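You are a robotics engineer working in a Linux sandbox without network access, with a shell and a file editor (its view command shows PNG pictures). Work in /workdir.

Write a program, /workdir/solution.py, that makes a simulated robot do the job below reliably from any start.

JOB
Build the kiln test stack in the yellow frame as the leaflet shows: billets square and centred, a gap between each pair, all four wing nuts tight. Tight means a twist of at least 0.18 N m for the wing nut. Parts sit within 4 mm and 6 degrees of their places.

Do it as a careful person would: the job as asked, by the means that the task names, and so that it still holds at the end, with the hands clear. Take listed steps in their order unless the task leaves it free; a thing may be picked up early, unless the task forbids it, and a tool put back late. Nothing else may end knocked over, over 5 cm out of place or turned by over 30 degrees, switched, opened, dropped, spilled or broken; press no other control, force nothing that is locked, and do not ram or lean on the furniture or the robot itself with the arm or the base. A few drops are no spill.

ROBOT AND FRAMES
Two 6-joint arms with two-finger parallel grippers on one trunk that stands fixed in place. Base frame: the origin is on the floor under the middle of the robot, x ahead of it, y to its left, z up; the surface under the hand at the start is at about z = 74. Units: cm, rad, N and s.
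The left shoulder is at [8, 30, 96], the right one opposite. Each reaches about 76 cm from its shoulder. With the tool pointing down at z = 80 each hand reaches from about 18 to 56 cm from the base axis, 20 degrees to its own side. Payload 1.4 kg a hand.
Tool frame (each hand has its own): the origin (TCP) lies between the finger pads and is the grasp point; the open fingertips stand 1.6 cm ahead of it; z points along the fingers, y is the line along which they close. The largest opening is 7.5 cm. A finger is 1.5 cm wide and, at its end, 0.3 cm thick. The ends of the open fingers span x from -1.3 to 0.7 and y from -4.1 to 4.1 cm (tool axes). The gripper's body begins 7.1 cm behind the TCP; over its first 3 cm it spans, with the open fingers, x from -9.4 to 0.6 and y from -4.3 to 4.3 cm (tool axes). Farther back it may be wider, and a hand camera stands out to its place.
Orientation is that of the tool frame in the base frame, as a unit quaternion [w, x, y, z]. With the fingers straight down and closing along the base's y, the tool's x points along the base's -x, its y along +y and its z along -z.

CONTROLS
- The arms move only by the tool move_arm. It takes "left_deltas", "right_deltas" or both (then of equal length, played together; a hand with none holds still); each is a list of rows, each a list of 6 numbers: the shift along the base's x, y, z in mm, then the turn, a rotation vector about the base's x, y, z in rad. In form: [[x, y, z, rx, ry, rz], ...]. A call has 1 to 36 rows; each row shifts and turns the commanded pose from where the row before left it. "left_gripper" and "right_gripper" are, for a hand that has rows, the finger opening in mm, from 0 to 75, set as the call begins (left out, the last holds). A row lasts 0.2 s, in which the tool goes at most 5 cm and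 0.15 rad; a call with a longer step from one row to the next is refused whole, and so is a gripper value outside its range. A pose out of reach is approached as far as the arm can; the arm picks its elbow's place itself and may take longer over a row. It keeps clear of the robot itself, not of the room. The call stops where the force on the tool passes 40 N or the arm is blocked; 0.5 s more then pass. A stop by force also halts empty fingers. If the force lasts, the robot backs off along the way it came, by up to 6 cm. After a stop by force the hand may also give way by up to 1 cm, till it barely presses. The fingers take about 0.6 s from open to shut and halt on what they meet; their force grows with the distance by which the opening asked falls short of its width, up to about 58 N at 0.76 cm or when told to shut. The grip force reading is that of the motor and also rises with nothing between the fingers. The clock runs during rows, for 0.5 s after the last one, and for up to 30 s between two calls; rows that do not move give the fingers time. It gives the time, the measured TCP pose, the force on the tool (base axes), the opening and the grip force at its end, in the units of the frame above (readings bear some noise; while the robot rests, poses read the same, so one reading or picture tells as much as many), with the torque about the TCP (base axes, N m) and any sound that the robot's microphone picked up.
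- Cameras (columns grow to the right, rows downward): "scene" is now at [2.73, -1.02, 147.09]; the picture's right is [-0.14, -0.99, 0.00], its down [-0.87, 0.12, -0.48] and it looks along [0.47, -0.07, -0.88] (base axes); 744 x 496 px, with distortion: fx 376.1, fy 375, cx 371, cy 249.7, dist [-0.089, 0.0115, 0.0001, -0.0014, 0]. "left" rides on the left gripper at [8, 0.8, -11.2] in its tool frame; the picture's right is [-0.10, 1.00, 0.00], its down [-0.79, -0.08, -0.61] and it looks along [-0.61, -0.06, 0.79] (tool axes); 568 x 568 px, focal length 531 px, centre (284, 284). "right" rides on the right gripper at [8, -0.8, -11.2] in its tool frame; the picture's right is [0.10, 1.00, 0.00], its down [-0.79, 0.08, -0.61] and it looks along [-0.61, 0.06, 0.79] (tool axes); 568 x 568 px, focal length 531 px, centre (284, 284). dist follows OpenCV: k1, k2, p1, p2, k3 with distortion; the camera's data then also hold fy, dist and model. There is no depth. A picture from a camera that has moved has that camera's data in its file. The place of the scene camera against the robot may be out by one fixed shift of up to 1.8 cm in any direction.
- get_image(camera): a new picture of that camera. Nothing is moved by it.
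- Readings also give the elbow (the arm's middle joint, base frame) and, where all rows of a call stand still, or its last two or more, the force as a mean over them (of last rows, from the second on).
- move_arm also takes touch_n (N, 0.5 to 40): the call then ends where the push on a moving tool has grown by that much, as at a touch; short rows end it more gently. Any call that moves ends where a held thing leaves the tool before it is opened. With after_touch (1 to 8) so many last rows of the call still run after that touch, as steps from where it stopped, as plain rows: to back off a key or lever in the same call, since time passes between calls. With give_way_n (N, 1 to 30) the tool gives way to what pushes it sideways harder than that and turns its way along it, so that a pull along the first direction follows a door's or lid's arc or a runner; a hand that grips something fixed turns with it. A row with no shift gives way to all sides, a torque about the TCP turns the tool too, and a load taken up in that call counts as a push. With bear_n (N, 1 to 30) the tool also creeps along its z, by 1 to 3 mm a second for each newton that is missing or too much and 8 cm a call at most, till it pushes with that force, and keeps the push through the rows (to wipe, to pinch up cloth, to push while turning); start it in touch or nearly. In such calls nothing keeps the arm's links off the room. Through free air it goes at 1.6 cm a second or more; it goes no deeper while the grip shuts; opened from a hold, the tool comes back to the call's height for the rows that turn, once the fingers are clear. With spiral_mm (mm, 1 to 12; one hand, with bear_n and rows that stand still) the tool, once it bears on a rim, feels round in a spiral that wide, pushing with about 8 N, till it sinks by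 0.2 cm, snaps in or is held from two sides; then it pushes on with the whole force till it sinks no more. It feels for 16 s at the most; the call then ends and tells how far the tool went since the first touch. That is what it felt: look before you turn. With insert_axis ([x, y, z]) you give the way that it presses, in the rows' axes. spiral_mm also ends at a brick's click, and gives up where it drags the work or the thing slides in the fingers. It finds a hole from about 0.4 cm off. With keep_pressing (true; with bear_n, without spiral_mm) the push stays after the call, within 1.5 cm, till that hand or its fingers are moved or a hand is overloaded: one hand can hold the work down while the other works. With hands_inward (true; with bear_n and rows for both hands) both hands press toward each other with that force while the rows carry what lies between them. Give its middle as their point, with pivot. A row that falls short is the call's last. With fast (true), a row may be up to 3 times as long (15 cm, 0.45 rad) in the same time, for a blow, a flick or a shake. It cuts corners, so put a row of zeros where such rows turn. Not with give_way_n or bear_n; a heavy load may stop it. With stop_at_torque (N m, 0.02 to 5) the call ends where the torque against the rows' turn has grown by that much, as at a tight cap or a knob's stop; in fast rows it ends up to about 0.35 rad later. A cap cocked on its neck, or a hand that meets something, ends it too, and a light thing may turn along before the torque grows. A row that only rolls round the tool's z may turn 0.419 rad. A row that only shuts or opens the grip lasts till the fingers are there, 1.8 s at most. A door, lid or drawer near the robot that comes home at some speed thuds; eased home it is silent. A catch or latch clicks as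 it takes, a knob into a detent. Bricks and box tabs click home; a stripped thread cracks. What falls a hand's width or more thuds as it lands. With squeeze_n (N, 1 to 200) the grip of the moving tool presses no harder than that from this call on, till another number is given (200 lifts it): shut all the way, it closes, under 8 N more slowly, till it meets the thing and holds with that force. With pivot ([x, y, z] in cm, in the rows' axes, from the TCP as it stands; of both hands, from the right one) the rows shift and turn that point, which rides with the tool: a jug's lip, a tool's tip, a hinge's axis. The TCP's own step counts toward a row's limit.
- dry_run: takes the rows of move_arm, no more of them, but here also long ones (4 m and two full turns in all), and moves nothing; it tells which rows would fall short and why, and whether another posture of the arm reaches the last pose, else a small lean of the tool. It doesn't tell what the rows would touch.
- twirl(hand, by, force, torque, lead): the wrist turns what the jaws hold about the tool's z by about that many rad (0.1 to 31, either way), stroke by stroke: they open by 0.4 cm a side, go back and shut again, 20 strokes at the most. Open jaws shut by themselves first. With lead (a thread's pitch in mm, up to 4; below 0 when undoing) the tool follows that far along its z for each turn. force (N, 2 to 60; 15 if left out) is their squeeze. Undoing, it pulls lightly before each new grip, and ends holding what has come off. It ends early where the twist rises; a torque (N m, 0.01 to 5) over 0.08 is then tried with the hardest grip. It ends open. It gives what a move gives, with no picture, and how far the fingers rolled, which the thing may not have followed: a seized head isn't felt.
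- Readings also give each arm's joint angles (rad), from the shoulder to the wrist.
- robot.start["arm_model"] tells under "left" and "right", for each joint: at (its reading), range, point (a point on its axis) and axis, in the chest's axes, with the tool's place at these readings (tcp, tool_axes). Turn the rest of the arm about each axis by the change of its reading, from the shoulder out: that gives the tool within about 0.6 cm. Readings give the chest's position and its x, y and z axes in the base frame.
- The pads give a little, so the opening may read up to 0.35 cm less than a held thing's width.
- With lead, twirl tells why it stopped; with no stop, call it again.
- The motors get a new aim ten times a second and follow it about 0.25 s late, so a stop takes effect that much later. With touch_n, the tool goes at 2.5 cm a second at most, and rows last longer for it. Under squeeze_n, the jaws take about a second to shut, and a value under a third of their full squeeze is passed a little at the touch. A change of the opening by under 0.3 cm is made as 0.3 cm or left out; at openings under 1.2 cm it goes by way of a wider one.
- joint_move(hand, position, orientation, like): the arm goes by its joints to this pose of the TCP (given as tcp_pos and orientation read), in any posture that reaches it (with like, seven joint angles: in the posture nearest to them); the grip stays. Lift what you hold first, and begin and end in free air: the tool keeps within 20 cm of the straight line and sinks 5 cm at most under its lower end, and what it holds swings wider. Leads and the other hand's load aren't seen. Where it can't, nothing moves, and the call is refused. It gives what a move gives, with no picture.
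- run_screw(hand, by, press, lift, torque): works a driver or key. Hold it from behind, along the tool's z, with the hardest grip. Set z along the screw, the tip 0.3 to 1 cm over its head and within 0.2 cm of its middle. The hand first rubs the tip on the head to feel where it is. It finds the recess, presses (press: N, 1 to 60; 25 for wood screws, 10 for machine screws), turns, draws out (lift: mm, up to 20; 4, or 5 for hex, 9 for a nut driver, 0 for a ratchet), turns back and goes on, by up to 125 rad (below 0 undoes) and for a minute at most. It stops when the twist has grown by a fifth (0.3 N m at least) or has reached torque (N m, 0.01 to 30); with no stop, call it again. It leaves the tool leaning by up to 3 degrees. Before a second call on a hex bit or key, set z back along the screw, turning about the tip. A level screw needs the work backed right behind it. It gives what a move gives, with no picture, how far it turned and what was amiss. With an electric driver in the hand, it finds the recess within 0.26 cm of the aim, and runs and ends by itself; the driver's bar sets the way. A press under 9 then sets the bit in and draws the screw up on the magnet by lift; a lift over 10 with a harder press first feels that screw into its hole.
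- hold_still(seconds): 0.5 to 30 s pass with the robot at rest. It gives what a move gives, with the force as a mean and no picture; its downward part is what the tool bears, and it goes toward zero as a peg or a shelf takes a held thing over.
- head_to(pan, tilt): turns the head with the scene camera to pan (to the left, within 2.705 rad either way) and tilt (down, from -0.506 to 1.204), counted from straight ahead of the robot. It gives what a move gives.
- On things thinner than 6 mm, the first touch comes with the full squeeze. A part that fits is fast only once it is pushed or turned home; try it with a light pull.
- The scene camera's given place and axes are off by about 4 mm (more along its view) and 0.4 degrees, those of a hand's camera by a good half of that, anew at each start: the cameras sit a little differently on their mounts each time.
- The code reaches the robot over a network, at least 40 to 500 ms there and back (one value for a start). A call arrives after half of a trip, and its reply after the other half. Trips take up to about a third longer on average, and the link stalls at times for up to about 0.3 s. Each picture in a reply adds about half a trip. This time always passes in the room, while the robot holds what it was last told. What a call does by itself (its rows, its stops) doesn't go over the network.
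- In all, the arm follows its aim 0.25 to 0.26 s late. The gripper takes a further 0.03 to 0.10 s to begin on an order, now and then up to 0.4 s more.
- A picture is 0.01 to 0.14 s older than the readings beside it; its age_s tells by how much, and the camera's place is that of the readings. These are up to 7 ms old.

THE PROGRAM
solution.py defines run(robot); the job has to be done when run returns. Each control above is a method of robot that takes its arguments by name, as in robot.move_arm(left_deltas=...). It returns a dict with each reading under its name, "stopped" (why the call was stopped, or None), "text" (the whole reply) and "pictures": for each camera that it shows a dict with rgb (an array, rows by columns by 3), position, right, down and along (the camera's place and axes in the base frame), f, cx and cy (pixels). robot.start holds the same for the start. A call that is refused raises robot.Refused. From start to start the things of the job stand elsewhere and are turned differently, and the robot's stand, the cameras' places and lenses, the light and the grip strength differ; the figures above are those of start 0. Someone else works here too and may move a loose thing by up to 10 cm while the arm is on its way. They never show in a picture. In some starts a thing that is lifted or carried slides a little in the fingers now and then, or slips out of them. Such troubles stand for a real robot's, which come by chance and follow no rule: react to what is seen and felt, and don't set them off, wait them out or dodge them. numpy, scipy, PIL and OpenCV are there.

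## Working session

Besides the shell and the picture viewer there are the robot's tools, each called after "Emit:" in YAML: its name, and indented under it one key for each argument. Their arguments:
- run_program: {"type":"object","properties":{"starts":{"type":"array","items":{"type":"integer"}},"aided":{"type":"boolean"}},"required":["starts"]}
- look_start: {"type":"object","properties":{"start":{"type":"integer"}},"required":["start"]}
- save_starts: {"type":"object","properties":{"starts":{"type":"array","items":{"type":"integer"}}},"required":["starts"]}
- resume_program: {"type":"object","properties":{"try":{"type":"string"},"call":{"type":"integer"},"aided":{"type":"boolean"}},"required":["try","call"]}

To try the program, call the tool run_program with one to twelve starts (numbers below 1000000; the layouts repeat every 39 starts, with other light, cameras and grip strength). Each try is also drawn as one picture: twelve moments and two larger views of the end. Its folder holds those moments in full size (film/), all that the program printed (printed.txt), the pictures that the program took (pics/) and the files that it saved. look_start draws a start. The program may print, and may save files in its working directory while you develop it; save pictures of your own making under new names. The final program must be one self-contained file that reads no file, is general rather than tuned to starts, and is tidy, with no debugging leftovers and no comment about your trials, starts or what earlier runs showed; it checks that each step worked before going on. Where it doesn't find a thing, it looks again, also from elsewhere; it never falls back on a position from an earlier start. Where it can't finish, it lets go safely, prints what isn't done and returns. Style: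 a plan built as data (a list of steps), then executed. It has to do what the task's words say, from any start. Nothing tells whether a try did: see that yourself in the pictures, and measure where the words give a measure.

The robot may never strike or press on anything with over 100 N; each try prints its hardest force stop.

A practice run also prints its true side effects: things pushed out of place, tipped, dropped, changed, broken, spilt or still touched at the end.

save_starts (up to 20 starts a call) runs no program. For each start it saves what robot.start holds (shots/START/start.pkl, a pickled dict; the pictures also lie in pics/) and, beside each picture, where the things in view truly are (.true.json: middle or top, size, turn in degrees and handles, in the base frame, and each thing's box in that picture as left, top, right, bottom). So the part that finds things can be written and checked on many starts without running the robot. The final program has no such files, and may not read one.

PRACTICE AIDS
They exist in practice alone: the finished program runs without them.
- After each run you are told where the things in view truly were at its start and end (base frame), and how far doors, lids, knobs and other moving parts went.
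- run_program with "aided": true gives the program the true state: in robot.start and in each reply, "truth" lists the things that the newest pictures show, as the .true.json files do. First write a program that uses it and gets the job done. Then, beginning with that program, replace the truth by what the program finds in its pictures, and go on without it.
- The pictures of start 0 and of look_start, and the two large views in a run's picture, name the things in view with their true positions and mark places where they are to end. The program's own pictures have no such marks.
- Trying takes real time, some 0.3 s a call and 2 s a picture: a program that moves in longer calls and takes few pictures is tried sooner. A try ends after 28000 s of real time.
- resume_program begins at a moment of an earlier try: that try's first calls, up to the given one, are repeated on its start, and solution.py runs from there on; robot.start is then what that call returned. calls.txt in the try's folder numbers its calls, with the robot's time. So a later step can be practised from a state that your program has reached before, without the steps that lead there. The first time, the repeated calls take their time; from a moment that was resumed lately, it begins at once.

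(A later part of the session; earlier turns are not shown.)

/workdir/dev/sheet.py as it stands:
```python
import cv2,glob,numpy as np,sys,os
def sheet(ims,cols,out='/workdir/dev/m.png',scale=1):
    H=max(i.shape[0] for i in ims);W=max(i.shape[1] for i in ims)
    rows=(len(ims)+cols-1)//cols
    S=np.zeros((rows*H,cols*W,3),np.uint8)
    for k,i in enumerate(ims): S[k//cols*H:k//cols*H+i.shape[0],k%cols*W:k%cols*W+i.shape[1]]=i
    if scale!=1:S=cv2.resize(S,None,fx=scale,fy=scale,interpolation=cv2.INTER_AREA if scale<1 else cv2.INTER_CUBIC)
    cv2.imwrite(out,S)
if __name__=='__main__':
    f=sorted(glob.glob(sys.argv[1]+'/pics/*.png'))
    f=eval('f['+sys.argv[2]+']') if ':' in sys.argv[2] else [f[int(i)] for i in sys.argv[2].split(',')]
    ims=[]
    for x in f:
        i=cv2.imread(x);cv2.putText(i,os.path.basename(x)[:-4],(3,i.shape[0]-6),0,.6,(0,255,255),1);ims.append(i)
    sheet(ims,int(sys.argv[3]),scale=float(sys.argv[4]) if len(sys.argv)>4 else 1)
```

```bash
cd /workdir; cat src/i_nearer.py src/j_nuts.py
```

```text
# ---------------------------------------------------------------- parts that lie badly

def table_gap(room, part, poses):
    """The least gap of a part, lying at each of the poses, from other things and the table's edge."""
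    local = np.array([(x, y, 0) for x in np.linspace(-1, 1, 13) for y in (-1, 0, 1)]) * part.shape.boxes[0, 1]
    points = local @ poses[..., :3, :3].swapaxes(-1, -2) + poses[..., None, :3, 3]
    points[..., 2] = TABLE + 0.5
    gap = clearance(points, np.zeros(len(local)), room.things(part), table=False)
    return np.where(room.table.on_table(points, 1.0).all(-1), gap, -1.0)


def best_of(costs, count):
    order = np.argsort(costs)[:count]
    return order[np.isfinite(costs[order])]


def plan_relay(room, part, goal, picks):
    """A move to a spot on the table from where the part can be taken to its goal, or None."""
    grips, grip_costs = grips_of(part)
    random = room.random
    x, y, _ = part.T[:3, 3]
    spots = np.array([flat(*values) for values in random.uniform(
        (28, y - 32, TABLE + HEIGHT[part.kind] / 2, -1.3), (56, y + 32, TABLE + HEIGHT[part.kind] / 2, 1.3), (1500, 4))])
    spots = spots[table_gap(room, part, spots) > 1.2]
    spots = spots[np.argsort(np.linalg.norm(spots[:, :2, 3] - (x, y), axis=1) + random.uniform(0, 25, len(spots)))[:120]]
    if not len(spots):
        return None
    opening = width_of(part) + 1.7
    onward = np.full(len(spots), np.inf)
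    for arm in room.arms:
        costs = place_options(room, arm, part, goal, grips)[0] + grip_costs
        for i in best_of(np.where(np.abs(grips[:, 0, 3]) < 5, costs, np.inf), 2):
            onward = np.minimum(onward, costs[i] + access(room, arm, part, spots @ grips[i], HOVER, [opening], 0.12)[0])
    spots, onward = spots[np.isfinite(onward)], onward[np.isfinite(onward)]
    moves = []
    for arm, (costs, openings, ways) in picks.items():
        for i in best_of(costs + grip_costs, 4 if len(spots) else 0):
            flip = HALF_TURN if ways[i] else pose()
            total = onward + access(room, arm, part, spots @ grips[i], HOVER, [opening])[0]
            total += costs[i] + grip_costs[i] + 0.03 * np.linalg.norm(spots[:, :2, 3] - (x, y), axis=1)
            moves.append(Move(total.min(), arm, part, flip @ grips[i], openings[i], spots[total.argmin()] @ flip))
    return cheapest(moves)


def trailing(T, hole, paths, wheelbase):
    """Poses of a strip that is pulled by a hole along each path, its far end trailing."""
    toward = np.tile(np.sign(hole) * T[:3, 0], (len(paths), 1))
    poses = np.tile(T, (*paths.shape[:2], 1, 1))
    for i in range(1, paths.shape[1]):
        toward = unit(paths[:, i] - paths[:, i - 1] + wheelbase * toward)
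        poses[:, i, :3, 0] = np.sign(hole) * toward
        poses[:, i, :3, 1] = np.cross(Z, poses[:, i, :3, 0])
        poses[:, i, :2, 3] = (paths[:, i] - abs(hole) * toward)[:, :2]
    return poses


def stretch(arm, poses, grip):
    """How far out the wrist has to be to take a strip at these poses."""
    wrists = [poses[..., :2, :] @ (way @ grip @ (-4.4, 0, -22, 1)) for way in (pose(), HALF_TURN)]
    return np.linalg.norm(np.array(wrists) - arm.points[0, :2], axis=-1).min(0)


def poking(point, R):
    """The tool pose that has the lowest corner of the shut fingers at a point."""
    corners = np.array([(x, y, TIP[2]) for x in (-0.47, 0.63) for y in (-0.27, 0.27)]) @ R.T
    lowest = corners[corners[:, 2] < corners[:, 2].min() + 0.05].mean(0)
    return pose(point - lowest, R)


class Drag:
    """How one arm pulls a strip over the table with its fingertips in a hole."""

    def __init__(self, cost, arm, part, hole, R, path):
        self.cost, self.arm, self.part, self.hole, self.R, self.path = cost, arm, part, hole, R, path

    def start(self):
        return carry(self.part.T, (self.hole, 0, HEIGHT[self.part.kind] / 2))


def plan_drag(room, part):
    random = room.random
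    grips, grip_costs = grips_of(part)
    usual = grips[np.argmin(grip_costs)]
    drags = []
    for arm, hole in itertools.product(room.arms, (-ROD_X, ROD_X)):
        start = carry(part.T, (hole, 0, HEIGHT[part.kind] / 2))
        bearing = np.arctan2(*(start - arm.points[0])[1::-1])
        leans = np.array(list(itertools.product((0, -0.3, 0.3, -0.6, 0.6), range(len(POKES)))))
        Rs = np.array([turn(Z * (bearing + swing)) @ turn(-Y * POKES[int(i)][0]) @ DOWN @ turn(Z * POKES[int(i)][1]) for swing, i in leans])
        costs = access(room, arm, part, [poking(start - 0.5 * Z, R) for R in Rs], 3.5, [0.0], 0.1)[0]
        costs += 0.4 * np.abs(leans[:, 0]) + 0.25 * leans[:, 1]
        if not np.isfinite(costs).any():
            continue
        angles = bearing + np.pi + random.uniform(-1.7, 1.7, (400, 1)) * (1, 0.6) + random.normal(0, 0.4, (400, 2)) * (0, 1)
        legs = np.dstack([np.cos(angles), np.sin(angles), 0 * angles]) * random.uniform(1.5, 16, (400, 2, 1))
        paths = start + np.cumsum(np.repeat(np.concatenate([0 * legs[:, :1], legs / 8], 1), (1, 8, 8), 1), 1)
        outcomes = np.array([trailing(part.T, hole, paths, wheelbase) for wheelbase in (12.5, 25)])
        gaps = table_gap(room, part, outcomes)
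        travel = np.linalg.norm(paths - start, axis=2)
        short = np.maximum(np.minimum(1.2, gaps[..., :1] - 0.3 + 0.1 * travel) - gaps, 0).max((0, 2))
        scores = 0.3 * np.maximum(stretch(arm, outcomes[:, :, -1], usual).mean(0), 43) + 5 * short + 0.03 * np.abs(legs).sum((1, 2))
        scores[(short > 0.6) | (travel[:, -1] < 4)] = np.inf
        for i, j in itertools.product(best_of(costs, 4), best_of(scores, 14)):
            drags.append(Drag(costs[i] + scores[j], arm, part, hole, Rs[i], paths[j] - start))
    for drag in sorted(drags, key=lambda drag: drag.cost)[:150]:
        Q, reached = drag.arm.solve([poking(drag.start() + shift - 0.3 * Z, drag.R) for shift in drag.path[::2]])
        if reached.all() and arm_clearance(drag.arm, Q, room.things(part), 0.0).min() > 0.3:
            return drag
    return None


POKES = ((0.6, 0), (0.78, 0), (0.9, 0.8), (0.9, -0.8), (1.08, 0.95), (1.08, -0.95))      # pitch, roll


def pull_over(room, drag):
    arm, part = drag.arm, drag.part
    room.go(arm, arm.solve(poking(drag.start() + 3 * Z, drag.R))[0], 0.0)
    room.confirm(arm, part)
    start = drag.start()
    arm.line(poking(start + 0.6 * Z, drag.R))
    arm.settle(poking(start + 0.6 * Z, drag.R), 0.12, depth=0.3, tries=4)
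    arm.line(poking(start - 0.7 * Z, drag.R), 0.6, touching=True)
    note("poked", twist_between(poking(start, drag.R), arm.tool()), arm.force)
    shifts = np.vstack([np.linspace(a, b, int(norm(b - a) / 0.7) + 2)[1:] for a, b in zip(drag.path, drag.path[1:])])
    arm.slack = np.clip(arm.slack, -2 * FRICTION, 2 * FRICTION)
    arm.follow(arm.solve([poking(start + shift - 0.7 * Z, drag.R) for shift in shifts], arm.q)[0], touching=True)
    note("dragged", twist_between(poking(start + drag.path[-1], drag.R), arm.tool()), arm.force, drag.path[[8, 16], :2])
    arm.line(raised(arm.tool(), 4))
    part.T = trailing(part.T, drag.hole, (start + drag.path)[None], 18)[0, -1]
    note("expected", part.T[:2, 3], np.degrees(yaw_of(part.T)))
    room.survey()


def bring_nearer(room, picks, goal):
    """Lays one of the parts where it can be taken from, or else pulls one nearer."""
    move = cheapest([plan_relay(room, part, goal, options) for part, options in picks.items()
                     if any(np.isfinite(costs).any() for costs, _, _ in options.values())])
    if move:
        note("relay", move.arm.side, move.cost, move.part.T[:2, 3], move.grip[:3, 3], np.arccos(-move.grip[2, 2]), move.goal[:2, 3], np.degrees(yaw_of(move.goal)))
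        pick(room, move)
        lay_down(room, move.arm, move.goal, 0.3)
        return
    drag = cheapest([plan_drag(room, part) for part in picks])
    check(drag, "no part of that kind is within reach")
    note("drag", drag.arm.side, drag.cost, drag.start(), np.arccos(-drag.R[2, 2]), drag.path[[8, 16], :2])
    pull_over(room, drag)


# ---------------------------------------------------------------- taking up the wing nuts

WING_END = np.array([0, 0, 1.57])       # midway between the flat ends of the wings
PINCH = np.array([0.0, 0, 1.0])         # where the pads hold those ends, tool frame
NUT_OPENING = 5.2
LEANS = np.array([-0.45, -0.3, -0.15, 0, 0.15, 0.3, 0.45, 0.6, 0.78])    # of a hand at the table
LEAD_IN = 0.8                           # how far a nut slides down its rod before the thread begins


def resting(x, y, yaw, tip=0.0):
    """A nut on the table, tipped about the line of its wings."""
    return flat(x, y, TABLE + HUB[0] * abs(np.sin(tip)), yaw) @ pose(R=turn(X * tip))


def tip_of(T):
    return np.arctan2(T[2, 1], T[2, 2])


def hub_of(nut):
    return carry(nut.T, Z)


def spot_nut(view, place, radius, others):
    """The nut that best explains the edges near a place on the table, and how well it does."""
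    line = np.arange(-radius, radius + 0.01, 0.17)
    shifts = np.stack(np.meshgrid(line, line), -1).reshape(-1, 2)
    shifts = shifts[np.linalg.norm(shifts, axis=1) < radius]
    shifts = shifts[clearance(np.c_[place[:2] + shifts, 0 * shifts[:, 0] + TABLE + 0.5][:, None], np.zeros(1), others, False) > 0.5]
    guesses = []
    for tip, period in ((0, np.pi), (np.pi / 2, 2 * np.pi)) if len(shifts) else ():
        found = []
        for yaw in np.arange(0, period, np.pi / 16):
            nut = Thing("nut", resting(*place[:2], yaw, tip))
            nut.T[:2, 3] -= nut.T[:2, 2]
            edges = Edges(view, nut, [], 6)
            if len(edges.points) > 15:
                moves = view.project(hub_of(nut) + np.c_[shifts, 0 * shifts[:, 0]]) - view.project(hub_of(nut))
                scores = edges.agreement(2, moves[:, None]).mean(1)
                nut.T = shifted(nut.T, (*shifts[scores.argmax()], 0))
                found.append((scores.max(), nut))
        guesses += sorted(found, key=lambda guess: -guess[0])[:4]
    best = 0.0, None
    for _, nut in guesses:
        Fit([view], [nut], {nut: spread((0.25, 0.25, 0.2), (0, 0, 0.15)) + rocking(nut)}, others, spacing=3).search(2).refine()
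        edges = Edges(view, nut, others, 3)
        score = edges.agreement(1).sum() / max(len(edges.points), 110)
        if score > best[0] and not overlaps(nut, others):
            best = score, nut
    return best


def vantages(room, place, distance):
    """Arms and postures that have the hand's camera this far from a place, the best first."""
    looks = []
    for arm in room.arms:
        tools = []
        for swing, lean in itertools.product((0, -0.7, 0.7), (0, 0.3, 0.6)):
            R = turn(Z * (bearing_of(arm, pose(place)) + swing)) @ turn(-Y * lean) @ DOWN
            tools.append(pose(place - R @ (arm.mount[:3, 3] + distance * SIGHT), R))
        costs = access(room, arm, None, tools, 0.5, [7.5])[0] + 3 * np.abs(np.array(tools)[:, 2, 0])
        looks += [(cost + 0.05 * norm(place - arm.points[0]), arm, T) for cost, T in zip(costs, tools) if np.isfinite(cost)]
    return [(arm, arm.solve(T)[0]) for _, arm, T in sorted(looks, key=lambda look: look[0])]


def glance(room, nut):
    """Finds from close by how the nuts lie around one that only the scene camera has shown."""
    place = nut.T[:3, 3] + Z
    for arm, q in vantages(room, place, 21)[:3]:
        room.go(arm, q, 7.5)
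        view = room.look(arm)
        near = [part for part in room.loose("nut") if norm(hub_of(part) - place) < 5]
        found = []
        for radius in (2.5, 6, 6):
            others = room.things(*near) + found
            score, seen = spot_nut(view, place, radius, others)
            note("nut", score, *((seen.T[:3, 3], np.degrees(yaw_of(seen.T)), is_upright(seen)) if seen else ()), view=view, things=[seen])
            if score > 0.36:
                eye, rest = view.T[:3, 3], TABLE + HUB[0] * (not is_upright(seen))
                seen.T[:3, 3] = eye + (seen.T[:3, 3] - eye) * (rest - eye[2]) / (seen.T[2, 3] - eye[2])
                found.append(seen)
            elif radius > 3:
                break
        if found:
            room.parts = [part for part in room.parts if part not in near] + found
            return found[0]
    room.forget(nut)
    room.blanks.append(place)
    raise Trouble("what looked like a wing nut is none")


def nut_grip(pitch):
    """The tool pose, in a nut's frame, that holds it by the ends of its wings."""
    R = turn(X * pitch) @ turn(Z * np.pi / 2) @ DOWN
    return pose(WING_END - R @ PINCH, R)


def nut_picks(room, arm, nut):
    """The ways to take a nut from the table: cost, which way round, and the pitch against it."""
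    options = [(way, lean - tip_of(nut.T @ way), lean) for way in (pose(), HALF_TURN) for lean in LEANS]
    costs = access(room, arm, nut, [nut.T @ way @ nut_grip(pitch) for way, pitch, _ in options], HOVER, [NUT_OPENING], 0.12)[0]
    return [(cost + lean ** 2, way, pitch) for cost, (way, pitch, lean) in zip(costs, options) if np.isfinite(cost)]


def rod_approach(room, arm, nut, goal, pitch):
    """The cost of setting a nut on its rod with a grip of this pitch, and the nut's best pose there."""
    swings = np.array([0, -0.35, 0.35, -0.7, 0.7, -1.1, 1.1])
    goals = [flat(*goal[:3, 3], bearing_of(arm, goal) + swing - np.pi / 2) for swing in swings]
    tools = [raised(T, -LEAD_IN - 0.2) @ nut_grip(pitch) for T in goals]
    costs = access(room, arm, nut, tools, 4, [NUT_OPENING], 0.15)[0] + 0.5 * np.abs(swings) + 7 * pitch ** 2
    return costs.min(), goals[costs.argmin()]


def plan_nut(room, nut, goal):
    """The next move of a nut: to its rod, or to a spot where it stands better. None if there is none."""
    picks = {arm: nut_picks(room, arm, nut) for arm in room.arms}
    finals = {arm: [rod_approach(room, arm, nut, goal, lean) for lean in LEANS] for arm in room.arms}
    moves = []
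    for arm, options in picks.items():
        for cost, way, pitch in options if is_upright(nut) else ():
            final, end = finals[arm][np.abs(LEANS - pitch).argmin()]
            moves.append(Move(cost + final, arm, nut, way @ nut_grip(pitch), NUT_OPENING, end @ way))
    direct = cheapest(moves)
    if direct and direct.cost < 2.5:
        return direct
    stand = {arm: [(finals[arm][i][0], LEANS[i]) for i in best_of(np.array([cost for cost, _ in finals[arm]]), 2)] for arm in room.arms}
    lie = {arm: [(0.0, LEANS[-1] - np.pi / 2), (0.0, LEANS[0] + np.pi / 2)] for arm in room.arms}
    return cheapest([direct, plan_nut_relay(room, nut, picks, 0.0, stand)]) or plan_nut_relay(room, nut, picks, np.pi / 2, lie)


def plan_nut_relay(room, nut, picks, tip, onward_grips):
    """The best move to a spot where the nut rests with this tip and can be taken with one of some grips."""
    random = room.random
    x, y, _ = nut.T[:3, 3]
    spots = np.vstack([random.normal((x, y, 0), (2, 2, 9), (40, 3)), random.uniform((25, y - 40, -4), (55, y + 40, 4), (160, 3))])
    places = np.c_[spots[:, :2], np.full(len(spots), TABLE + 1)]
    spots = spots[(clearance(places[:, None], np.ones(1), room.things(nut), False) > 2.9) & room.table.on_table(places, 4)]
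    rests = np.array([resting(*spot, tip) for spot in spots]).reshape(-1, 4, 4)
    onward = np.full(len(spots), np.inf)
    for arm, way in itertools.product(room.arms, (pose(), HALF_TURN)):
        for cost, pitch in onward_grips[arm] if len(spots) else ():
            if abs(pitch + tip_of(rests[0] @ way)) < 0.8:
                onward = np.minimum(onward, cost + access(room, arm, nut, rests @ way @ nut_grip(pitch), HOVER, [NUT_OPENING], 0.2)[0])
    onward += 2.5 + 0.02 * np.linalg.norm(spots[:, :2] - (x, y), axis=1)
    moves = []
    for arm, options in picks.items():
        for cost, way, pitch in sorted(options, key=lambda option: option[0]):
            rest = min((tip, -tip), key=lambda angle: abs(pitch + angle))
            release = np.clip(pitch + rest, -0.5, 0.88) - pitch
            chosen = best_of(onward, 40)
            if abs(release - rest) < 0.36 and len(chosen) and sum(move.arm is arm for move in moves) < 4:
                goals = np.array([resting(*spot + (0, 0, np.pi * (rest < 0)), release) for spot in spots[chosen]])
                total = onward[chosen] + access(room, arm, nut, goals @ nut_grip(pitch), HOVER, [NUT_OPENING], 0.1)[0]
                total += cost + 5 * (release - rest) ** 2
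                moves.append(Move(total.min(), arm, nut, way @ nut_grip(pitch), NUT_OPENING, goals[total.argmin()] @ way))
    return cheapest(moves)


def set_down(room, arm, goal):
    """Puts the held nut on the table. Let go with a small tip, it settles."""
    nut = arm.held
    room.go(arm, arm.solve(raised(tool_for(arm, goal), 2.5))[0])
    room.see_held(arm)
    arm.line(raised(tool_for(arm, goal), -0.15), 1.0)
    note("set down", twist_between(goal, nut.T), arm.force)
    let_go(arm, resting(*nut.T[:2, 3], yaw_of(nut.T), np.round(tip_of(goal) / (np.pi / 2)) * np.pi / 2), HOVER)
    if not room.find_again(arm, nut):
        nut.shape = NUT_ANY_WAY


def set_on_rod(room, arm, goal):
    """Lowers the held nut over the top of its rod, feeling for the bore."""
    nut = arm.held
    room.go(arm, arm.solve(raised(tool_for(arm, goal), 2.5))[0])
    for _ in range(4):
        room.see_held(arm)
        for _ in range(3):
            before = arm.q
            arm.settle(arm.tool(dipped(arm, arm.solve(tool_for(arm, goal), arm.q)[0], -0.45)), 0.07, [arm.grip[:3, 3]], depth=0.3)
            if np.abs(arm.q - before).max() < 0.01:
                break
            room.see_held(arm)
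        depth = nut.T[2, 3] - goal[2, 3] + LEAD_IN + 0.4
        arm.follow([dipped(arm, arm.q, depth * share) for share in eased(depth, 0.3)], touching=True)
        note("dipped", twist_between(goal, nut.T), arm.force)
        if nut.T[2, 3] > goal[2, 3] - 0.6:
            arm.feel_in(-Z)
            note("felt", twist_between(goal, nut.T), arm.force, arm.reply["stopped"])
        arm.relax()
        room.see_held(arm)
        offset = nut.T[:3, 3] - goal[:3, 3]
        if offset[2] < -0.6 and norm(offset[:2]) < 0.35:
            nut.placed = True
            return let_go(arm, flat(*goal[:2, 3], goal[2, 3] - LEAD_IN, yaw_of(nut.T)), 2.5)
        arm.line(raised(arm.tool(), 0.8 - offset[2]))
    raise Trouble("the wing nut doesn't go over its rod")


def bring_nut(room, kind, goal):
    """Brings a wing nut to the top of a rod, standing it up first if it lies on its side."""
    if room.placed_at(kind, goal):
        return room.placed_at(kind, goal)
    side = goal[1, 3] - room.frame.T[1, 3]
    check(room.loose(kind), "no loose wing nut is in sight")
    nut = min(room.loose(kind), key=lambda nut: (side * (nut.T[1, 3] - room.frame.T[1, 3]) < 0, norm(nut.T[:3, 3] - goal[:3, 3])))
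    for _ in range(5):
        if nut.shape is NUT_ANY_WAY:
            nut = glance(room, nut)
        move = plan_nut(room, nut, goal)
        check(move, "the wing nut can't be taken as it lies")
        note("nut move", move.arm.side, move.cost, nut.T[:3, 3], is_upright(nut), tip_of(move.grip @ inverse(nut_grip(0))), move.goal[:3, 3], tip_of(move.goal))
        pick(room, move)
        if not lies_low(move.goal):
            set_on_rod(room, move.arm, move.goal)
            return nut
        set_down(room, move.arm, move.goal)
    raise Trouble("the wing nut can't be brought to its rod")
```

```bash
cd /workdir; cat src/k_turning.py src/z_plan.py; cat dev/runner.py dev/main_run.py dev/rp.py dev/wrap.py dev/ed.py
```

```text
# ---------------------------------------------------------------- turning the wing nuts

THREAD_PITCH = 0.125
BAR_TOP = TABLE + 14.8
WIDE = 6.4          # the opening with which the fingers go back round the wings
TIGHT = 0.45        # N m; well over the job's 0.18, as the joints' friction shows in the reading
CLUTCH = 36         # N; a squeeze that lets the hub slip once the nut is tight


def see_on_rod(room, arm, nut):
    """Measures how a nut's wings stand. Its height is kept from the count of turns unless that is far out."""
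    view, counted = arm.look(), nut.T
    moves = np.stack(np.meshgrid(*[np.arange(-24, 25, 2)] * 2), -1).reshape(-1, 1, 2)
    scores = {}
    for yaw in np.arange(0, np.pi, np.pi / 24):
        edges = Edges(view, Thing("nut", flat(*counted[:3, 3], yaw)), room.things(nut), 5)
        scores[yaw] = edges.agreement(1, moves).sum(1).max() / max(len(edges.points), 60)
    nut.T = flat(*counted[:3, 3], max(scores, key=scores.get))
    found = arm.fit(view, [nut, *room.landmarks()], {nut: spread((0.03, 0.03, 0.2), (0.005, 0.005, 0.06))}, room.things(), 0.55)
    note("on rod", found, max(scores.values()), nut.T[:3, 3] - (*counted[:2, 3], BAR_TOP), np.degrees(yaw_of(nut.T)), "expected", counted[2, 3] - BAR_TOP, np.degrees(yaw_of(counted)) % 180, view=view, things=[nut, *room.landmarks()])
    height = nut.T[2, 3] if abs(nut.T[2, 3] - counted[2, 3]) > 0.25 else counted[2, 3]
    nut.T = flat(*counted[:2, 3], height, yaw_of(nut.T)) if found else counted
    return found


def wrenching(nut, facing, pitch):
    """The tool pose that has the fingers on both sides of a nut on its rod."""
    R = turn(Z * facing) @ turn(-Y * pitch) @ DOWN
    corner = nut.T[:3, 3] + 0.35 * Z - (0.63 - 0.8 * pitch) * heading(facing)
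    return pose(corner - R @ (0.63, 0, TIP[2]), R)


class Wrench:
    """One arm that turns a nut clockwise, in strokes of a half or a quarter turn that all end at one facing.

    The fingers hold the hub with the wings between them, or else the ends of the wings."""

    def __init__(self, cost, arm, nut, pitch, end, stroke):
        self.cost, self.arm, self.nut, self.pitch, self.end, self.stroke = cost, arm, nut, pitch, end, stroke

    def tool(self, facing):
        return wrenching(self.nut, facing, self.pitch)

    def facing(self):
        return self.end + wrapped(facing_of(self.arm.tool()) - self.end - 1) + 1

    def swing(self, facing, speed, **options):
        here = self.facing()
        facings = np.linspace(here, facing, int(abs(facing - here) / speed) + 2)[1:]
        return self.arm.follow(self.arm.solve([self.tool(facing) for facing in facings])[0], **options)

    def approach(self, room):
        for share in (0.6, 0.2, 0.9):
            room.go(self.arm, self.arm.solve(raised(self.tool(self.end + share * self.stroke), 2.8))[0], WIDE)
            if see_on_rod(room, self.arm, self.nut):
                return check(self.arm.line(self.tool(self.facing())), "the fingers met something")
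        if self.nut.T[2, 3] > BAR_TOP + 0.6:
            room.forget(self.nut)
        raise Trouble("the wing nut doesn't show on its rod")

    def go_back(self):
        """Opens and swings to where the fingers are square to the wings, with the longest way to go."""
        latest = self.end + self.stroke + 0.13
        start = latest - (latest - yaw_of(self.nut.T)) % self.stroke
        check(self.swing(start, 0.135, opening=WIDE, wait=int(self.arm.opening < NUT_OPENING)), "the fingers caught on the wing nut")
        self.arm.settle(self.tool(start), 0.2, tries=2)

    def by_ends(self):
        return self.arm.opening > 3.3

    def turn_to(self, facing, speed, squeeze=200):
        """Turns the nut with the fingers shut on it."""
        before, wait = self.facing(), int(self.arm.opening > NUT_OPENING)
        done = self.swing(facing, speed, opening=0, squeeze_n=squeeze, touching=True, wait=wait)
        x, y, z = self.nut.T[:3, 3]
        self.nut.T = flat(x, y, z - THREAD_PITCH * (before - self.facing()) / (2 * np.pi), self.facing() + self.by_ends() * np.pi / 2)
        note("turned", np.degrees(before - self.facing()), twist_between(self.tool(facing), self.arm.tool()), self.arm.opening, self.arm.force, "M", self.twist(), "h", z - BAR_TOP, self.arm.reply["time"], "stop" * (not done))
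        check(done, "the hand was stopped on the wing nut")

    def check_grip(self):
        check(1.1 < self.arm.opening < 1.9 or self.by_ends(), "the fingers don't sit square on the wing nut")

    def twist(self):
        lever = (self.arm.tool()[:3, 3] - self.nut.T[:3, 3]) / 100
        return self.arm.torque[2] + np.cross(lever, self.arm.force)[2]

    def tightens(self):
        """Makes one stroke in steps, and tells whether the nut got tight.

        A light grip on the hub gives way before the thread can be harmed. The wings' ends are
        held hard and turned in short steps, so that they never slip out of the fingers."""
        self.turn_to(self.facing() - 0.02, 0.05)
        self.check_grip()
        by_ends = self.by_ends()
        squeeze = 200 if by_ends else CLUTCH
        while self.facing() > self.end + 0.05:
            step = (0.14 if self.twist() < 0.3 else 0.06) if by_ends else (0.35 if self.twist() < 0.17 else 0.14)
            self.turn_to(max(self.end, self.facing() - step), 0.1, squeeze)
            if not by_ends and self.arm.opening > 1.72 and self.twist() > 0.7 * TIGHT:
                return True
            self.check_grip()
            if self.twist() > TIGHT:
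                self.turn_to(self.facing() - 0.04, 0.05, squeeze)
                if self.twist() > TIGHT:
                    return True
        return False

    def leave(self):
        self.arm.relax()
        self.arm.set_fingers(WIDE)
        self.arm.line(raised(self.arm.tool(), 2.8), 2.5)


def plan_wrench(room, nut):
    wrenches = []
    step = np.pi / 24
    others = room.things(nut, room.frame)
    for arm, pitch in itertools.product(room.arms, (0, 0.15, 0.3, 0.45, 0.6, 0.7, 0.8, 0.87)):
        facings = bearing_of(arm, nut.T) + step * np.arange(-15, 16)
        Q, reached = arm.solve([[raised(wrenching(nut, facing, pitch), up) for up in (BAR_TOP - nut.T[2, 3], 3)] for facing in facings])
        usable = reached.all(1)
        if usable.any():
            usable[usable] = arm_clearance(arm, Q[usable, 0], others, WIDE) > -0.1
        costs = np.where(usable, tightness(arm, Q).max(1), np.inf) + 4 * pitch + 0.5 * arm.is_parked() + room.variety()
        for stroke, extra in ((np.pi, 0.0), (np.pi / 2, 3.0)):
            count = round(stroke / step) + 2
            for first in range(len(facings) - count + 1):
                cost = costs[first:first + count].max() + 0.02 * abs(first + count // 2 - 15) + extra
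                wrenches.append(Wrench(cost, arm, nut, pitch, facings[first] + step / 2, stroke))
    wrench = cheapest(wrenches)
    check(wrench, "no hand has room to turn the wing nut")
    note("wrench", wrench.arm.side, wrench.cost, wrench.pitch, np.degrees(wrench.end), np.degrees(wrench.stroke))
    return wrench


def run_down(room, kind, goal):
    """Screws a nut down to just above the bar. Tightened alone, it would lever up the bar's other end."""
    nut = bring_nut(room, kind, goal)
    wrench = plan_wrench(room, nut)
    for _ in range(4):
        wrench.approach(room)
        while nut.T[2, 3] > BAR_TOP + 0.05:
            wrench.go_back()
            left = 2 * np.pi * (nut.T[2, 3] - BAR_TOP - 0.04) / THREAD_PITCH
            wrench.turn_to(max(wrench.end, wrench.facing() - left), 0.135)
            wrench.check_grip()
            check(wrench.twist() < TIGHT or nut.T[2, 3] < BAR_TOP + 0.25, "the wing nut jams above the bar")
        wrench.leave()
        if see_on_rod(room, wrench.arm, nut) and nut.T[2, 3] < BAR_TOP + 0.05:
            return
    raise Trouble("the wing nut doesn't go down its rod")


def tighten(room, kind, goal):
    """Turns a nut on till it is seated and withstands the twist."""
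    wrench = plan_wrench(room, room.placed_at(kind, goal))
    wrench.approach(room)
    for _ in range(round(7 * np.pi / wrench.stroke)):
        wrench.go_back()
        if wrench.tightens():
            return wrench.leave()
    raise Trouble("the wing nut doesn't get tight")


# ---------------------------------------------------------------- after a setback

def put_back(room, arm):
    """Lays the held part down where it was taken from."""
    part = arm.held
    if room.frame.distance(part.T[:3, 3]) < 8:
        arm.line(raised(arm.tool(), max(0.5, TABLE + ROD_TOP + 3 - part.T[2, 3])))
    room.travel(arm, arm.solve(raised(arm.taken_at, HOVER - 1))[0])
    arm.line(raised(arm.taken_at, 0.1), 0.8)
    let_go(arm, part.T, HOVER)


def free_hands(room):
    """Empties the hands and draws them up from whatever they touch."""
    for arm in room.arms:
        part = arm.held
        if part and arm.opening < 0.3:
            room.forget(part)
            arm.held = part = None
        if part:
            arm.hold(part)
            put_back(room, arm)
        elif not arm.is_parked():
            arm.relax()
            if arm.opening > 0.3:
                arm.set_fingers(arm.opening + 1.0)
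            arm.line(raised(arm.tool(), 4))


def look_around(room):
    """Finds the loose parts anew, with a hand's camera where the head's doesn't show them."""
    room.survey()
    for place in room.last_seen + [carry(room.frame.T, (18, y, 0)) for y in (0, 14, -14)]:
        if any(map(room.missing, COUNTS)):
            for arm, q in vantages(room, np.r_[place[:2], TABLE], 34)[:1]:
                room.go(arm, q, 7.5)
                view = room.look(arm)
                spots = room.search_view(view, close=True)
                room.parts += room.nuts_at([(score / 3, spot) for score, spot in spots if norm((spot - place)[:2]) < 18])
                note("searched", [kind for kind in COUNTS if room.missing(kind)], view=view, things=room.parts)


# ---------------------------------------------------------------- the plan

BILLET_X = 3.7
ATTEMPTS = 7


def get_ready(room, kind):
    room.survey()
    for arm in room.arms:
        room.calibrate(arm)


def clear_hands(room, kind):
    for arm in room.arms:
        room.park(arm)


def make_plan():
    """The leaflet's steps: what each is, its action, the kind of part, and places in the frame's own axes."""
    plan, level = [("find the parts", get_ready, None, [])], RAIL[2]
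    for kind in ("red", "sticker", "green", "sticker", "blue", "bar"):
        z = level + HEIGHT[kind] / 2
        level += HEIGHT[kind]
        if kind in ("sticker", "bar"):
            plan += [("thread on a " + kind, stack_part, kind, [flat(0, side * ROD_Y, z)]) for side in (1, -1)]
        else:
            places = [flat(side * BILLET_X, 0, z, np.pi / 2) for side in (1, -1)]
            plan += [("lay a %s billet" % kind, stack_part, kind, [place]) for place in places]
            plan += [("true up the %s billets" % kind, true_up, kind, places)]
    rods = [flat(x * ROD_X, y * ROD_Y, ROD_TOP) for y in (1, -1) for x in (1, -1)]
    for rod in rods:
        plan += [("set on a wing nut", bring_nut, "nut", [rod]), ("run down a wing nut", run_down, "nut", [rod])]
    plan += [("tighten a wing nut", tighten, "nut", [rod]) for rod in rods[::-1]]
    return plan + [("clear the hands", clear_hands, None, [])]


def carry_out(room, name, action, kind, places):
    """Does one step of the plan, with new attempts after setbacks. Tells whether it is done."""
    for room.setbacks in range(ATTEMPTS):
        try:
            if room.setbacks:
                free_hands(room)
                look_around(room)
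            action(room, kind, *[room.frame.T @ place for place in places])
            return True
        except (Trouble, room.robot.Refused) as trouble:
            print("%s: %s" % (name, trouble))
            note("TROUBLE", name, trouble)
    return False


def give_up(room, steps):
    for _ in range(3):
        try:
            free_hands(room)
            clear_hands(room, None)
            break
        except (Trouble, room.robot.Refused) as trouble:
            print("letting go:", trouble)
    print("Not done:", "; ".join(name for name, *_ in steps))


def run(robot):
    room, plan = Room(robot), make_plan()
    for index, step in enumerate(plan):
        if not carry_out(room, *step):
            return give_up(room, plan[index:])
    print("The stack is built and its four wing nuts are tight.")
"""dev only: runs the plan with notes and checkpoints"""
import pickle,os,sys,time,traceback
import numpy as np, cv2
import kiln as K
from wrap import Logged
from dbg import draw
def fmt(v):
    if isinstance(v,(float,np.floating)): return '%.2f'%v
    if isinstance(v,np.ndarray):
        if v.shape==(6,): return '['+' '.join('%.2f'%x for x in v[:3])+' | '+' '.join('%.1f'%np.degrees(x) for x in v[3:])+']'
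        return '['+' '.join('%.2f'%x for x in v.ravel())+']'
    if isinstance(v,(list,tuple)): return '('+' '.join(fmt(x) for x in v)+')'
    return str(v)
class P(pickle.Pickler):
    def persistent_id(s,o):
        if isinstance(o,Logged): return 'robot'
        if isinstance(o,K.Shape):
            for k,v in K.SHAPES.items():
                if v is o: return 'shape:'+k
            if o is K.NUT_ANY_WAY: return 'NUT_ANY_WAY'
def restore(path,robot):
    class U(pickle.Unpickler):
        def persistent_load(s,i): return robot if i=='robot' else K.SHAPES[i[6:]] if i.startswith('shape:') else getattr(K,i)
    return U(open(path,'rb')).load()
def setup(robot):
    robot=Logged(robot); f=open('notes.txt','w'); os.makedirs('ov',exist_ok=True); cnt=[0]
    def note(*v,view=None,things=(),**k):
        s='%d '%robot.n+' '.join(fmt(x) for x in v)
        if view is not None:
            cnt[0]+=1; cv2.imwrite('ov/%03d.jpg'%cnt[0],draw(view,[t for t in things if t],text=f'{cnt[0]} #{robot.n} {v[0]}')); s+=f' <{cnt[0]}>'
        print(s,file=f,flush=True)
    K.note=note
    return robot
def checkpoint(room,name):
    P(open(f'ck_{name}.pkl','wb')).dump(room); K.note('CHECKPOINT',name,'call',room.robot.n,'t',max(a.reply.get('time',0) for a in room.arms))
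def resume(robot,run,name):
    import glob
    return restore(glob.glob(f'/workdir/runs/{run}*')[0]+f'/ck_{name}.pkl',robot)
_resume=resume
def resume(robot,run,name):
    room=_resume(robot,run,name)
    if room.leaflet and not hasattr(room.leaflet.shape,'hulls'): room.leaflet.shape=K.Shape(boxes=room.leaflet.shape.boxes)
    return room
_resume2=resume
def resume(robot,run,name):
    room=_resume2(robot,run,name)
    if not hasattr(room,'blanks'): room.blanks=[]
    for a in room.arms:
        if not hasattr(a,'torque'): a.torque=np.zeros(3)
    return room
def full(robot,run=None,ck=None,stop=None,fix=None):
    import resource
    cv2.setNumThreads(1)
    robot=setup(robot)
    room=resume(robot,run,ck) if run else K.Room(robot)
    if fix: fix(room)
    plan=K.make_plan()
    try:
        for i in range(int(ck)+1 if run else 0,stop or len(plan)):
            K.note('STEP',i,plan[i][0])
            if not K.carry_out(room,*plan[i]):
                K.give_up(room,plan[i:]); break
            checkpoint(room,i)
        else: print('done')
    except Exception:
        print(traceback.format_exc()[-900:])
    print('cpu %.0f s, mem %.0f MB'%(time.process_time(),resource.getrusage(resource.RUSAGE_SELF).ru_maxrss/1024))
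import os
for k in ('OMP_NUM_THREADS','OPENBLAS_NUM_THREADS','MKL_NUM_THREADS'): os.environ[k]='1'
import sys; sys.path.insert(0,'/workdir/dev')
import kiln as K, runner as R
def run(robot):
    R.full(robot)
"""replays a run from a checkpoint: rp.go(run, ck, hook)"""
from dbg import *
from wrap import *
import runner as R, re
def go(run,ck,hook=None,notes=False,until=10**9):
    d=glob.glob(f'/workdir/runs/{run}*')[0]
    n=int(re.search(r'CHECKPOINT %s call (\d+)'%ck,open(d+'/notes.txt').read()).group(1)) if ck is not None else 0
    rb=Replay(d,n); rb.L=rb.L[:until]
    room=R.restore(d+f'/ck_{ck}.pkl',rb) if ck is not None else K.Room(rb)
    if notes: K.note=lambda *v,**k: print(rb.n,' '.join(R.fmt(x) for x in v)[:150])
    if hook: hook(room,rb)
    try:
        for step in K.make_plan()[(ck+1 if ck is not None else 0):]:
            if not K.carry_out(room,*step): break
    except End as e: print(e)
    return room
"""dev only: logs the calls of a run"""
import pickle,os,re,sys,json,glob,copy,time
import numpy as np, cv2
def strip(r):
    r=dict(r)
    if r.get('pictures'): r['pictures']={c:{k:v for k,v in p.items() if k!='rgb'} for c,p in r['pictures'].items()}
    return r
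class Logged:
    def __init__(s,robot):
        s.robot=robot; s.start=robot.start; s.Refused=robot.Refused; s.n=0
        s.number=int(re.search(r'start(\d+)',os.getcwd()).group(1))
        s.f=open('log.pkl','wb'); pickle.dump(robot.start,s.f); s.f.flush()
    def __getattr__(s,name):
        if name.startswith('__'): raise AttributeError(name)
        def call(**k):
            t=time.time(); r=getattr(s.robot,name)(**k); s.n+=1
            pickle.dump((s.n,name,k,strip(r),time.time()-t),s.f); s.f.flush()
            return r
        return call
def load(run,pics=True):
    if not os.path.isdir(run): run=sorted(glob.glob(f'/workdir/runs/{run}*'))[0]
    f=open(run+'/log.pkl','rb'); start=pickle.load(f); L=[]
    while True:
        try: L.append(pickle.load(f))
        except EOFError: break
    files={}
    for c in('scene','left','right'): files[c]=sorted(glob.glob(run+f'/pics/*_{c}.png'),key=lambda x:int(os.path.basename(x).split('_')[0]))
    for c in files:
        ps=[r['pictures'][c] for n,name,k,r,t in L if c in (r.get('pictures') or {})]
        for p,x in zip(ps[::-1],files[c][::-1]): p['file']=x
    return start,L
def with_rgb(p):
    return {**p,'rgb':cv2.imread(p['file'])[...,::-1].copy()}
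class End(Exception): pass
class Replay(Logged):
    """feeds a run's replies back, from a call on"""
    def __init__(s,run,n=0):
        s.start,s.L=load(run); s.n=n; s.Refused=KeyError
    def __getattr__(s,name):
        if name.startswith('__'): raise AttributeError(name)
        def call(**k):
            if s.n>=len(s.L): raise End(f'end of log at {name}')
            n,nm,kk,r,t=s.L[s.n]
            if nm!=name: raise End(f'diverged at {n}: {name} for {nm}')
            s.n+=1; r=dict(r)
            if r.get('pictures'): r['pictures']={c:with_rgb(p) for c,p in r['pictures'].items()}
            return r
        return call
def sub(f,a,b,n=1):
    f='/workdir/src/'+f+'.py'
    s=open(f).read(); assert s.count(a)>=1,(f,a); open(f,'w').write(s.replace(a,b) if n==0 else s.replace(a,b,n))
```

```bash
cd /workdir; cat dev/p6.py; echo ------; cat dev/sv.py; echo -----; cat dev/dbg.py; echo ----; cat dev/ov.py; ls shots | wc -l; ls runs | tail -20; nproc; free -g
```

```text
from dbg import *
FR=pickle.load(open('FR.pkl','rb')); ims=[]
def one(s):
    S,tr=shot(s); v=View(S['pictures']['scene']); t0=time.time()
    for h in('left','right'): Arm(Fake(S),h).hide_in(v)
    top=np.array([(x,y,89.6) for x in np.linspace(-9,14.2,6) for y in np.linspace(-44,44,12)]); v.paint(v.hidden,top)
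    sc,x,y,yaw=candidates(v,'frame',TABLE+1,(42,0,35),1,np.arange(-.4,.41,.1))[0]
    F=Thing('frame',flat(x,y,TABLE,yaw))
    f=Fit([v],[F],{F:sliding(F,1.5,1.5,.08),v:spread((0,0,.8),.007)},spacing=3).search().refine()
    known=[F]; leaf=find_leaflet(v,F); o='' if leaf else 'NOLEAF'
    if leaf: known.append(leaf); o+=str((leaf.shape.boxes[0,:,:2]-F.T[:2,3]).round(0).ravel())
    tp=TablePlan(v,known)
    T=truth_things(tr); sh=F.T[:3,3]-[round((F.T[0,3]-3)/5)*5+3,round(F.T[1,3]/5)*5,74]
    for k,n in(('red',2),('green',2),('blue',2),('sticker',4),('bar',2)):
        P=find_long_parts(v,k,n,known,(48,0,68),tp); known+=P
        for t in T:
            if t.kind!=k: continue
            d=min([norm(p.T[:3,3]-sh-t.T[:3,3])+10*abs(wrapped(yaw_of(p.T)-yaw_of(t.T),np.pi)) for p in P]+[99])
            vis=v.shows(carry(t.T,[(x,0,1) for x in np.linspace(-10,10,11)])).mean()
            if d>1.5 and vis>.8: o+=f' miss {k} {d:.1f} vis{vis:.1f};'
        for p in P:
            if min(norm(p.T[:3,3]-sh-t.T[:3,3]) for t in T if t.kind==k)>3: o+=f' false {k};'
    tp=TablePlan(v,known); sp=tp.spots(); TN=[np.array(t['centre']) for t in tr if t['name']=='wing nut']
    N=[Thing('nut',flat(*p[:2],74),NUT_ANY_WAY) for _,p in sp]
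    ds=[(c,min(norm((p-sh-c2)[:2]) for c2 in TN)) for c,p in sp]
    o+=' T %s'%np.r_[tp.low-F.T[:2,3],tp.high-F.T[:2,3]].round(0)+' nuts '+' '.join('%.0f'%c for c,d in ds if d<1.5)+' /%d'%v.shows(np.array(TN),8).sum()
    print(s,'%.0fs'%(time.time()-t0),o,flush=True)
    return draw(v,[k for k in known if k is not leaf]+N,spacing=3)
if __name__=='__main__':
    ims=[one(s) for s in eval(sys.argv[1])]
    sheet(ims[:4],2)
------
from dbg import *
from wrap import *
for st in (41,42,46,49,54,57):
    rb=Replay(glob.glob(f'/workdir/runs/031_start{st}')[0]); room=K.Room(rb)
    v=room.scene(); tp=TablePlan(v,room.things())
    tone=np.log(cv2.GaussianBlur(v.rgb,(0,0),2)+4)
    F=room.frame.T[:3,3]
    P=np.array([(x,F[1]+y,74) for x,y in ((24,-40),(24,40),(26,0),(70,45),(70,-45),(60,55))])
    t=look_up(tone,v.project(P)); lab=look_up(tone,v.project(F+[[-9.2,3.9,.6]]))[0]
    print(st,tp.low,tp.high,'table r',t[:,0]-t[:,1],'b',t[:,2]-t[:,1],'g',np.exp(t[:,1]).round(),'label',lab-lab[1])
-----
import pickle,json,glob,sys,time
import kiln as K
from kiln import *
from sheet import sheet
np.set_printoptions(precision=2,suppress=True,linewidth=170)
HH={'red-ended billet':('red',3.0),'green-ended billet':('green',2.4),'blue-ended billet':('blue',1.8),'drilled sticker':('sticker',1.6),'clamp bar':('bar',1.8)}
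def truth_things(T):
    out=[]
    for t in T:
        if t['name'] in HH:
            k,h=HH[t['name']]
            if 'billet' in t['name']: out.append(Thing(k,flat(*t['centre'],np.radians(t['yaw']))))
            else: out.append(Thing(k,flat(*t['centre'],np.radians(t['yaw']+90))))
    return out
def shot(s):
    return pickle.load(open(f'/workdir/shots/{s}/start.pkl','rb')),json.load(open(f'/workdir/shots/{s}/pics/000_scene.true.json'))['things']
def draw(view,things,k=1,box=None,gain=None,screens=(),spacing=5,text=''):
    im=view.rgb[...,::-1]
    g=gain or min(3,200/np.percentile(im,95)); im=np.clip(im*g,0,255).astype(np.uint8)
    im=im.copy(); cs,_=cv2.findContours(view.hidden,cv2.RETR_LIST,cv2.CHAIN_APPROX_NONE); cv2.drawContours(im,cs,-1,(255,120,0),1)
    x0,y0,x1,y1=box or (0,0,im.shape[1],im.shape[0])
    im=cv2.resize(im[y0:y1,x0:x1],None,fx=k,fy=k,interpolation=cv2.INTER_CUBIC)
    for t in things:
        e=Edges(view,t,[*things,*screens],spacing); o,tr=e.measure(1.5)
        for u,oo,tt in zip(e.pixels,o,tr):
            c=(0,255,0) if tt>.3 and abs(oo)<1.2 else (255,0,255)
            p=(u+.5-(x0,y0))*k-.5
            cv2.circle(im,tuple(np.rint(p*8).astype(int)),8 if k>1.4 else 5,c,-1,cv2.LINE_AA,3)
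    cv2.putText(im,text,(3,im.shape[0]-6),0,.5,(0,255,255),1)
    return im
def rough_mask(v,h):
    m=v.hidden
    for P in ([(0,325),(100,255),(145,195),(158,205),(130,455),(280,465),(285,530),(410,530),(408,260),(425,220),(490,300),(568,360),(568,568),(0,568)],):
        P=np.array(P)
        if h=='left': P=P*[-1,1]+[567,0]; P=np.vstack([P[:4],[(437,440),(285,450),(285,510),(160,520)],P[8:]])
        cv2.fillPoly(m,[P.astype(np.int32)],1)
class Fake:
    def __init__(s,start): s.start=start
----
import sys,glob,cv2
from sheet import sheet
d=sorted(glob.glob(f'/workdir/runs/{sys.argv[1]}*'))[0]
sheet([cv2.imread(f'{d}/ov/{int(i):03d}.jpg') for i in sys.argv[2].split(',')],int(sys.argv[3]),scale=float(sys.argv[4]) if len(sys.argv)>4 else 1)
39
018_start39
019_start39
020_start39
021_start39
022_start39
023_start39
024_start39
025_start39
026_start39
027_start39
028_start39
029_start39
030_start39
031_start41
031_start42
031_start46
031_start49
031_start54
031_start57
kiln031.py
2
               total        used        free      shared  buff/cache   available
Mem:               3           0           3           0           0           3
Swap:              0           0           0
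```

Emit:
save_starts:
  starts: [100,101,102,103,104,105,106,107,108,109,110,111,112,113,114,115,116,117,118,119]

```text
shots/100: start.pkl, pics/000_scene.true.json, pics/000_right.true.json, pics/000_left.true.json
shots/101: start.pkl, pics/000_scene.true.json, pics/000_right.true.json, pics/000_left.true.json
shots/102: start.pkl, pics/000_scene.true.json, pics/000_right.true.json, pics/000_left.true.json
shots/103: start.pkl, pics/000_scene.true.json, pics/000_right.true.json, pics/000_left.true.json
shots/104: start.pkl, pics/000_scene.true.json, pics/000_right.true.json, pics/000_left.true.json
shots/105: start.pkl, pics/000_scene.true.json, pics/000_right.true.json, pics/000_left.true.json
shots/106: start.pkl, pics/000_scene.true.json, pics/000_right.true.json, pics/000_left.true.json
shots/107: start.pkl, pics/000_scene.true.json, pics/000_right.true.json, pics/000_left.true.json
shots/108: start.pkl, pics/000_scene.true.json, pics/000_right.true.json, pics/000_left.true.json
shots/109: start.pkl, pics/000_scene.true.json, pics/000_right.true.json, pics/000_left.true.json
shots/110: start.pkl, pics/000_scene.true.json, pics/000_right.true.json, pics/000_left.true.json
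shots/111: start.pkl, pics/000_scene.true.json, pics/000_right.true.json, pics/000_left.true.json
shots/112: start.pkl, pics/000_scene.true.json, pics/000_right.true.json, pics/000_left.true.json
shots/113: start.pkl, pics/000_scene.true.json, pics/000_right.true.json, pics/000_left.true.json
shots/114: start.pkl, pics/000_scene.true.json, pics/000_right.true.json, pics/000_left.true.json
shots/115: start.pkl, pics/000_scene.true.json, pics/000_right.true.json, pics/000_left.true.json
shots/116: start.pkl, pics/000_scene.true.json, pics/000_right.true.json, pics/000_left.true.json
shots/117: start.pkl, pics/000_scene.true.json, pics/000_right.true.json, pics/000_left.true.json
shots/118: start.pkl, pics/000_scene.true.json, pics/000_right.true.json, pics/000_left.true.json
shots/119: start.pkl, pics/000_scene.true.json, pics/000_right.true.json, pics/000_left.true.json
```

Emit:
save_starts:
  starts: [120,121,122,123,124,125,126,127,128,129,130,131,132,133,134,135,136,137,138,139]

```text
shots/120: start.pkl, pics/000_scene.true.json, pics/000_right.true.json, pics/000_left.true.json
shots/121: start.pkl, pics/000_scene.true.json, pics/000_right.true.json, pics/000_left.true.json
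shots/122: start.pkl, pics/000_scene.true.json, pics/000_right.true.json, pics/000_left.true.json
shots/123: start.pkl, pics/000_scene.true.json, pics/000_right.true.json, pics/000_left.true.json
shots/124: start.pkl, pics/000_scene.true.json, pics/000_right.true.json, pics/000_left.true.json
shots/125: start.pkl, pics/000_scene.true.json, pics/000_right.true.json, pics/000_left.true.json
shots/126: start.pkl, pics/000_scene.true.json, pics/000_right.true.json, pics/000_left.true.json
shots/127: start.pkl, pics/000_scene.true.json, pics/000_right.true.json, pics/000_left.true.json
shots/128: start.pkl, pics/000_scene.true.json, pics/000_right.true.json, pics/000_left.true.json
shots/129: start.pkl, pics/000_scene.true.json, pics/000_right.true.json, pics/000_left.true.json
shots/130: start.pkl, pics/000_scene.true.json, pics/000_right.true.json, pics/000_left.true.json
shots/131: start.pkl, pics/000_scene.true.json, pics/000_right.true.json, pics/000_left.true.json
shots/132: start.pkl, pics/000_scene.true.json, pics/000_right.true.json, pics/000_left.true.json
shots/133: start.pkl, pics/000_scene.true.json, pics/000_right.true.json, pics/000_left.true.json
shots/134: start.pkl, pics/000_scene.true.json, pics/000_right.true.json, pics/000_left.true.json
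shots/135: start.pkl, pics/000_scene.true.json, pics/000_right.true.json, pics/000_left.true.json
shots/136: start.pkl, pics/000_scene.true.json, pics/000_right.true.json, pics/000_left.true.json
shots/137: start.pkl, pics/000_scene.true.json, pics/000_right.true.json, pics/000_left.true.json
shots/138: start.pkl, pics/000_scene.true.json, pics/000_right.true.json, pics/000_left.true.json
shots/139: start.pkl, pics/000_scene.true.json, pics/000_right.true.json, pics/000_left.true.json
```

Emit:
save_starts:
  starts: [140,141,142,143,144,145,146,147,148,149,150,151,152,153,154,155,156,157,158,159]

```text
shots/140: start.pkl, pics/000_scene.true.json, pics/000_right.true.json, pics/000_left.true.json
shots/141: start.pkl, pics/000_scene.true.json, pics/000_right.true.json, pics/000_left.true.json
shots/142: start.pkl, pics/000_scene.true.json, pics/000_right.true.json, pics/000_left.true.json
shots/143: start.pkl, pics/000_scene.true.json, pics/000_right.true.json, pics/000_left.true.json
shots/144: start.pkl, pics/000_scene.true.json, pics/000_right.true.json, pics/000_left.true.json
shots/145: start.pkl, pics/000_scene.true.json, pics/000_right.true.json, pics/000_left.true.json
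shots/146: start.pkl, pics/000_scene.true.json, pics/000_right.true.json, pics/000_left.true.json
shots/147: start.pkl, pics/000_scene.true.json, pics/000_right.true.json, pics/000_left.true.json
shots/148: start.pkl, pics/000_scene.true.json, pics/000_right.true.json, pics/000_left.true.json
shots/149: start.pkl, pics/000_scene.true.json, pics/000_right.true.json, pics/000_left.true.json
shots/150: start.pkl, pics/000_scene.true.json, pics/000_right.true.json, pics/000_left.true.json
shots/151: start.pkl, pics/000_scene.true.json, pics/000_right.true.json, pics/000_left.true.json
shots/152: start.pkl, pics/000_scene.true.json, pics/000_right.true.json, pics/000_left.true.json
shots/153: start.pkl, pics/000_scene.true.json, pics/000_right.true.json, pics/000_left.true.json
shots/154: start.pkl, pics/000_scene.true.json, pics/000_right.true.json, pics/000_left.true.json
shots/155: start.pkl, pics/000_scene.true.json, pics/000_right.true.json, pics/000_left.true.json
shots/156: start.pkl, pics/000_scene.true.json, pics/000_right.true.json, pics/000_left.true.json
shots/157: start.pkl, pics/000_scene.true.json, pics/000_right.true.json, pics/000_left.true.json
shots/158: start.pkl, pics/000_scene.true.json, pics/000_right.true.json, pics/000_left.true.json
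shots/159: start.pkl, pics/000_scene.true.json, pics/000_right.true.json, pics/000_left.true.json
```

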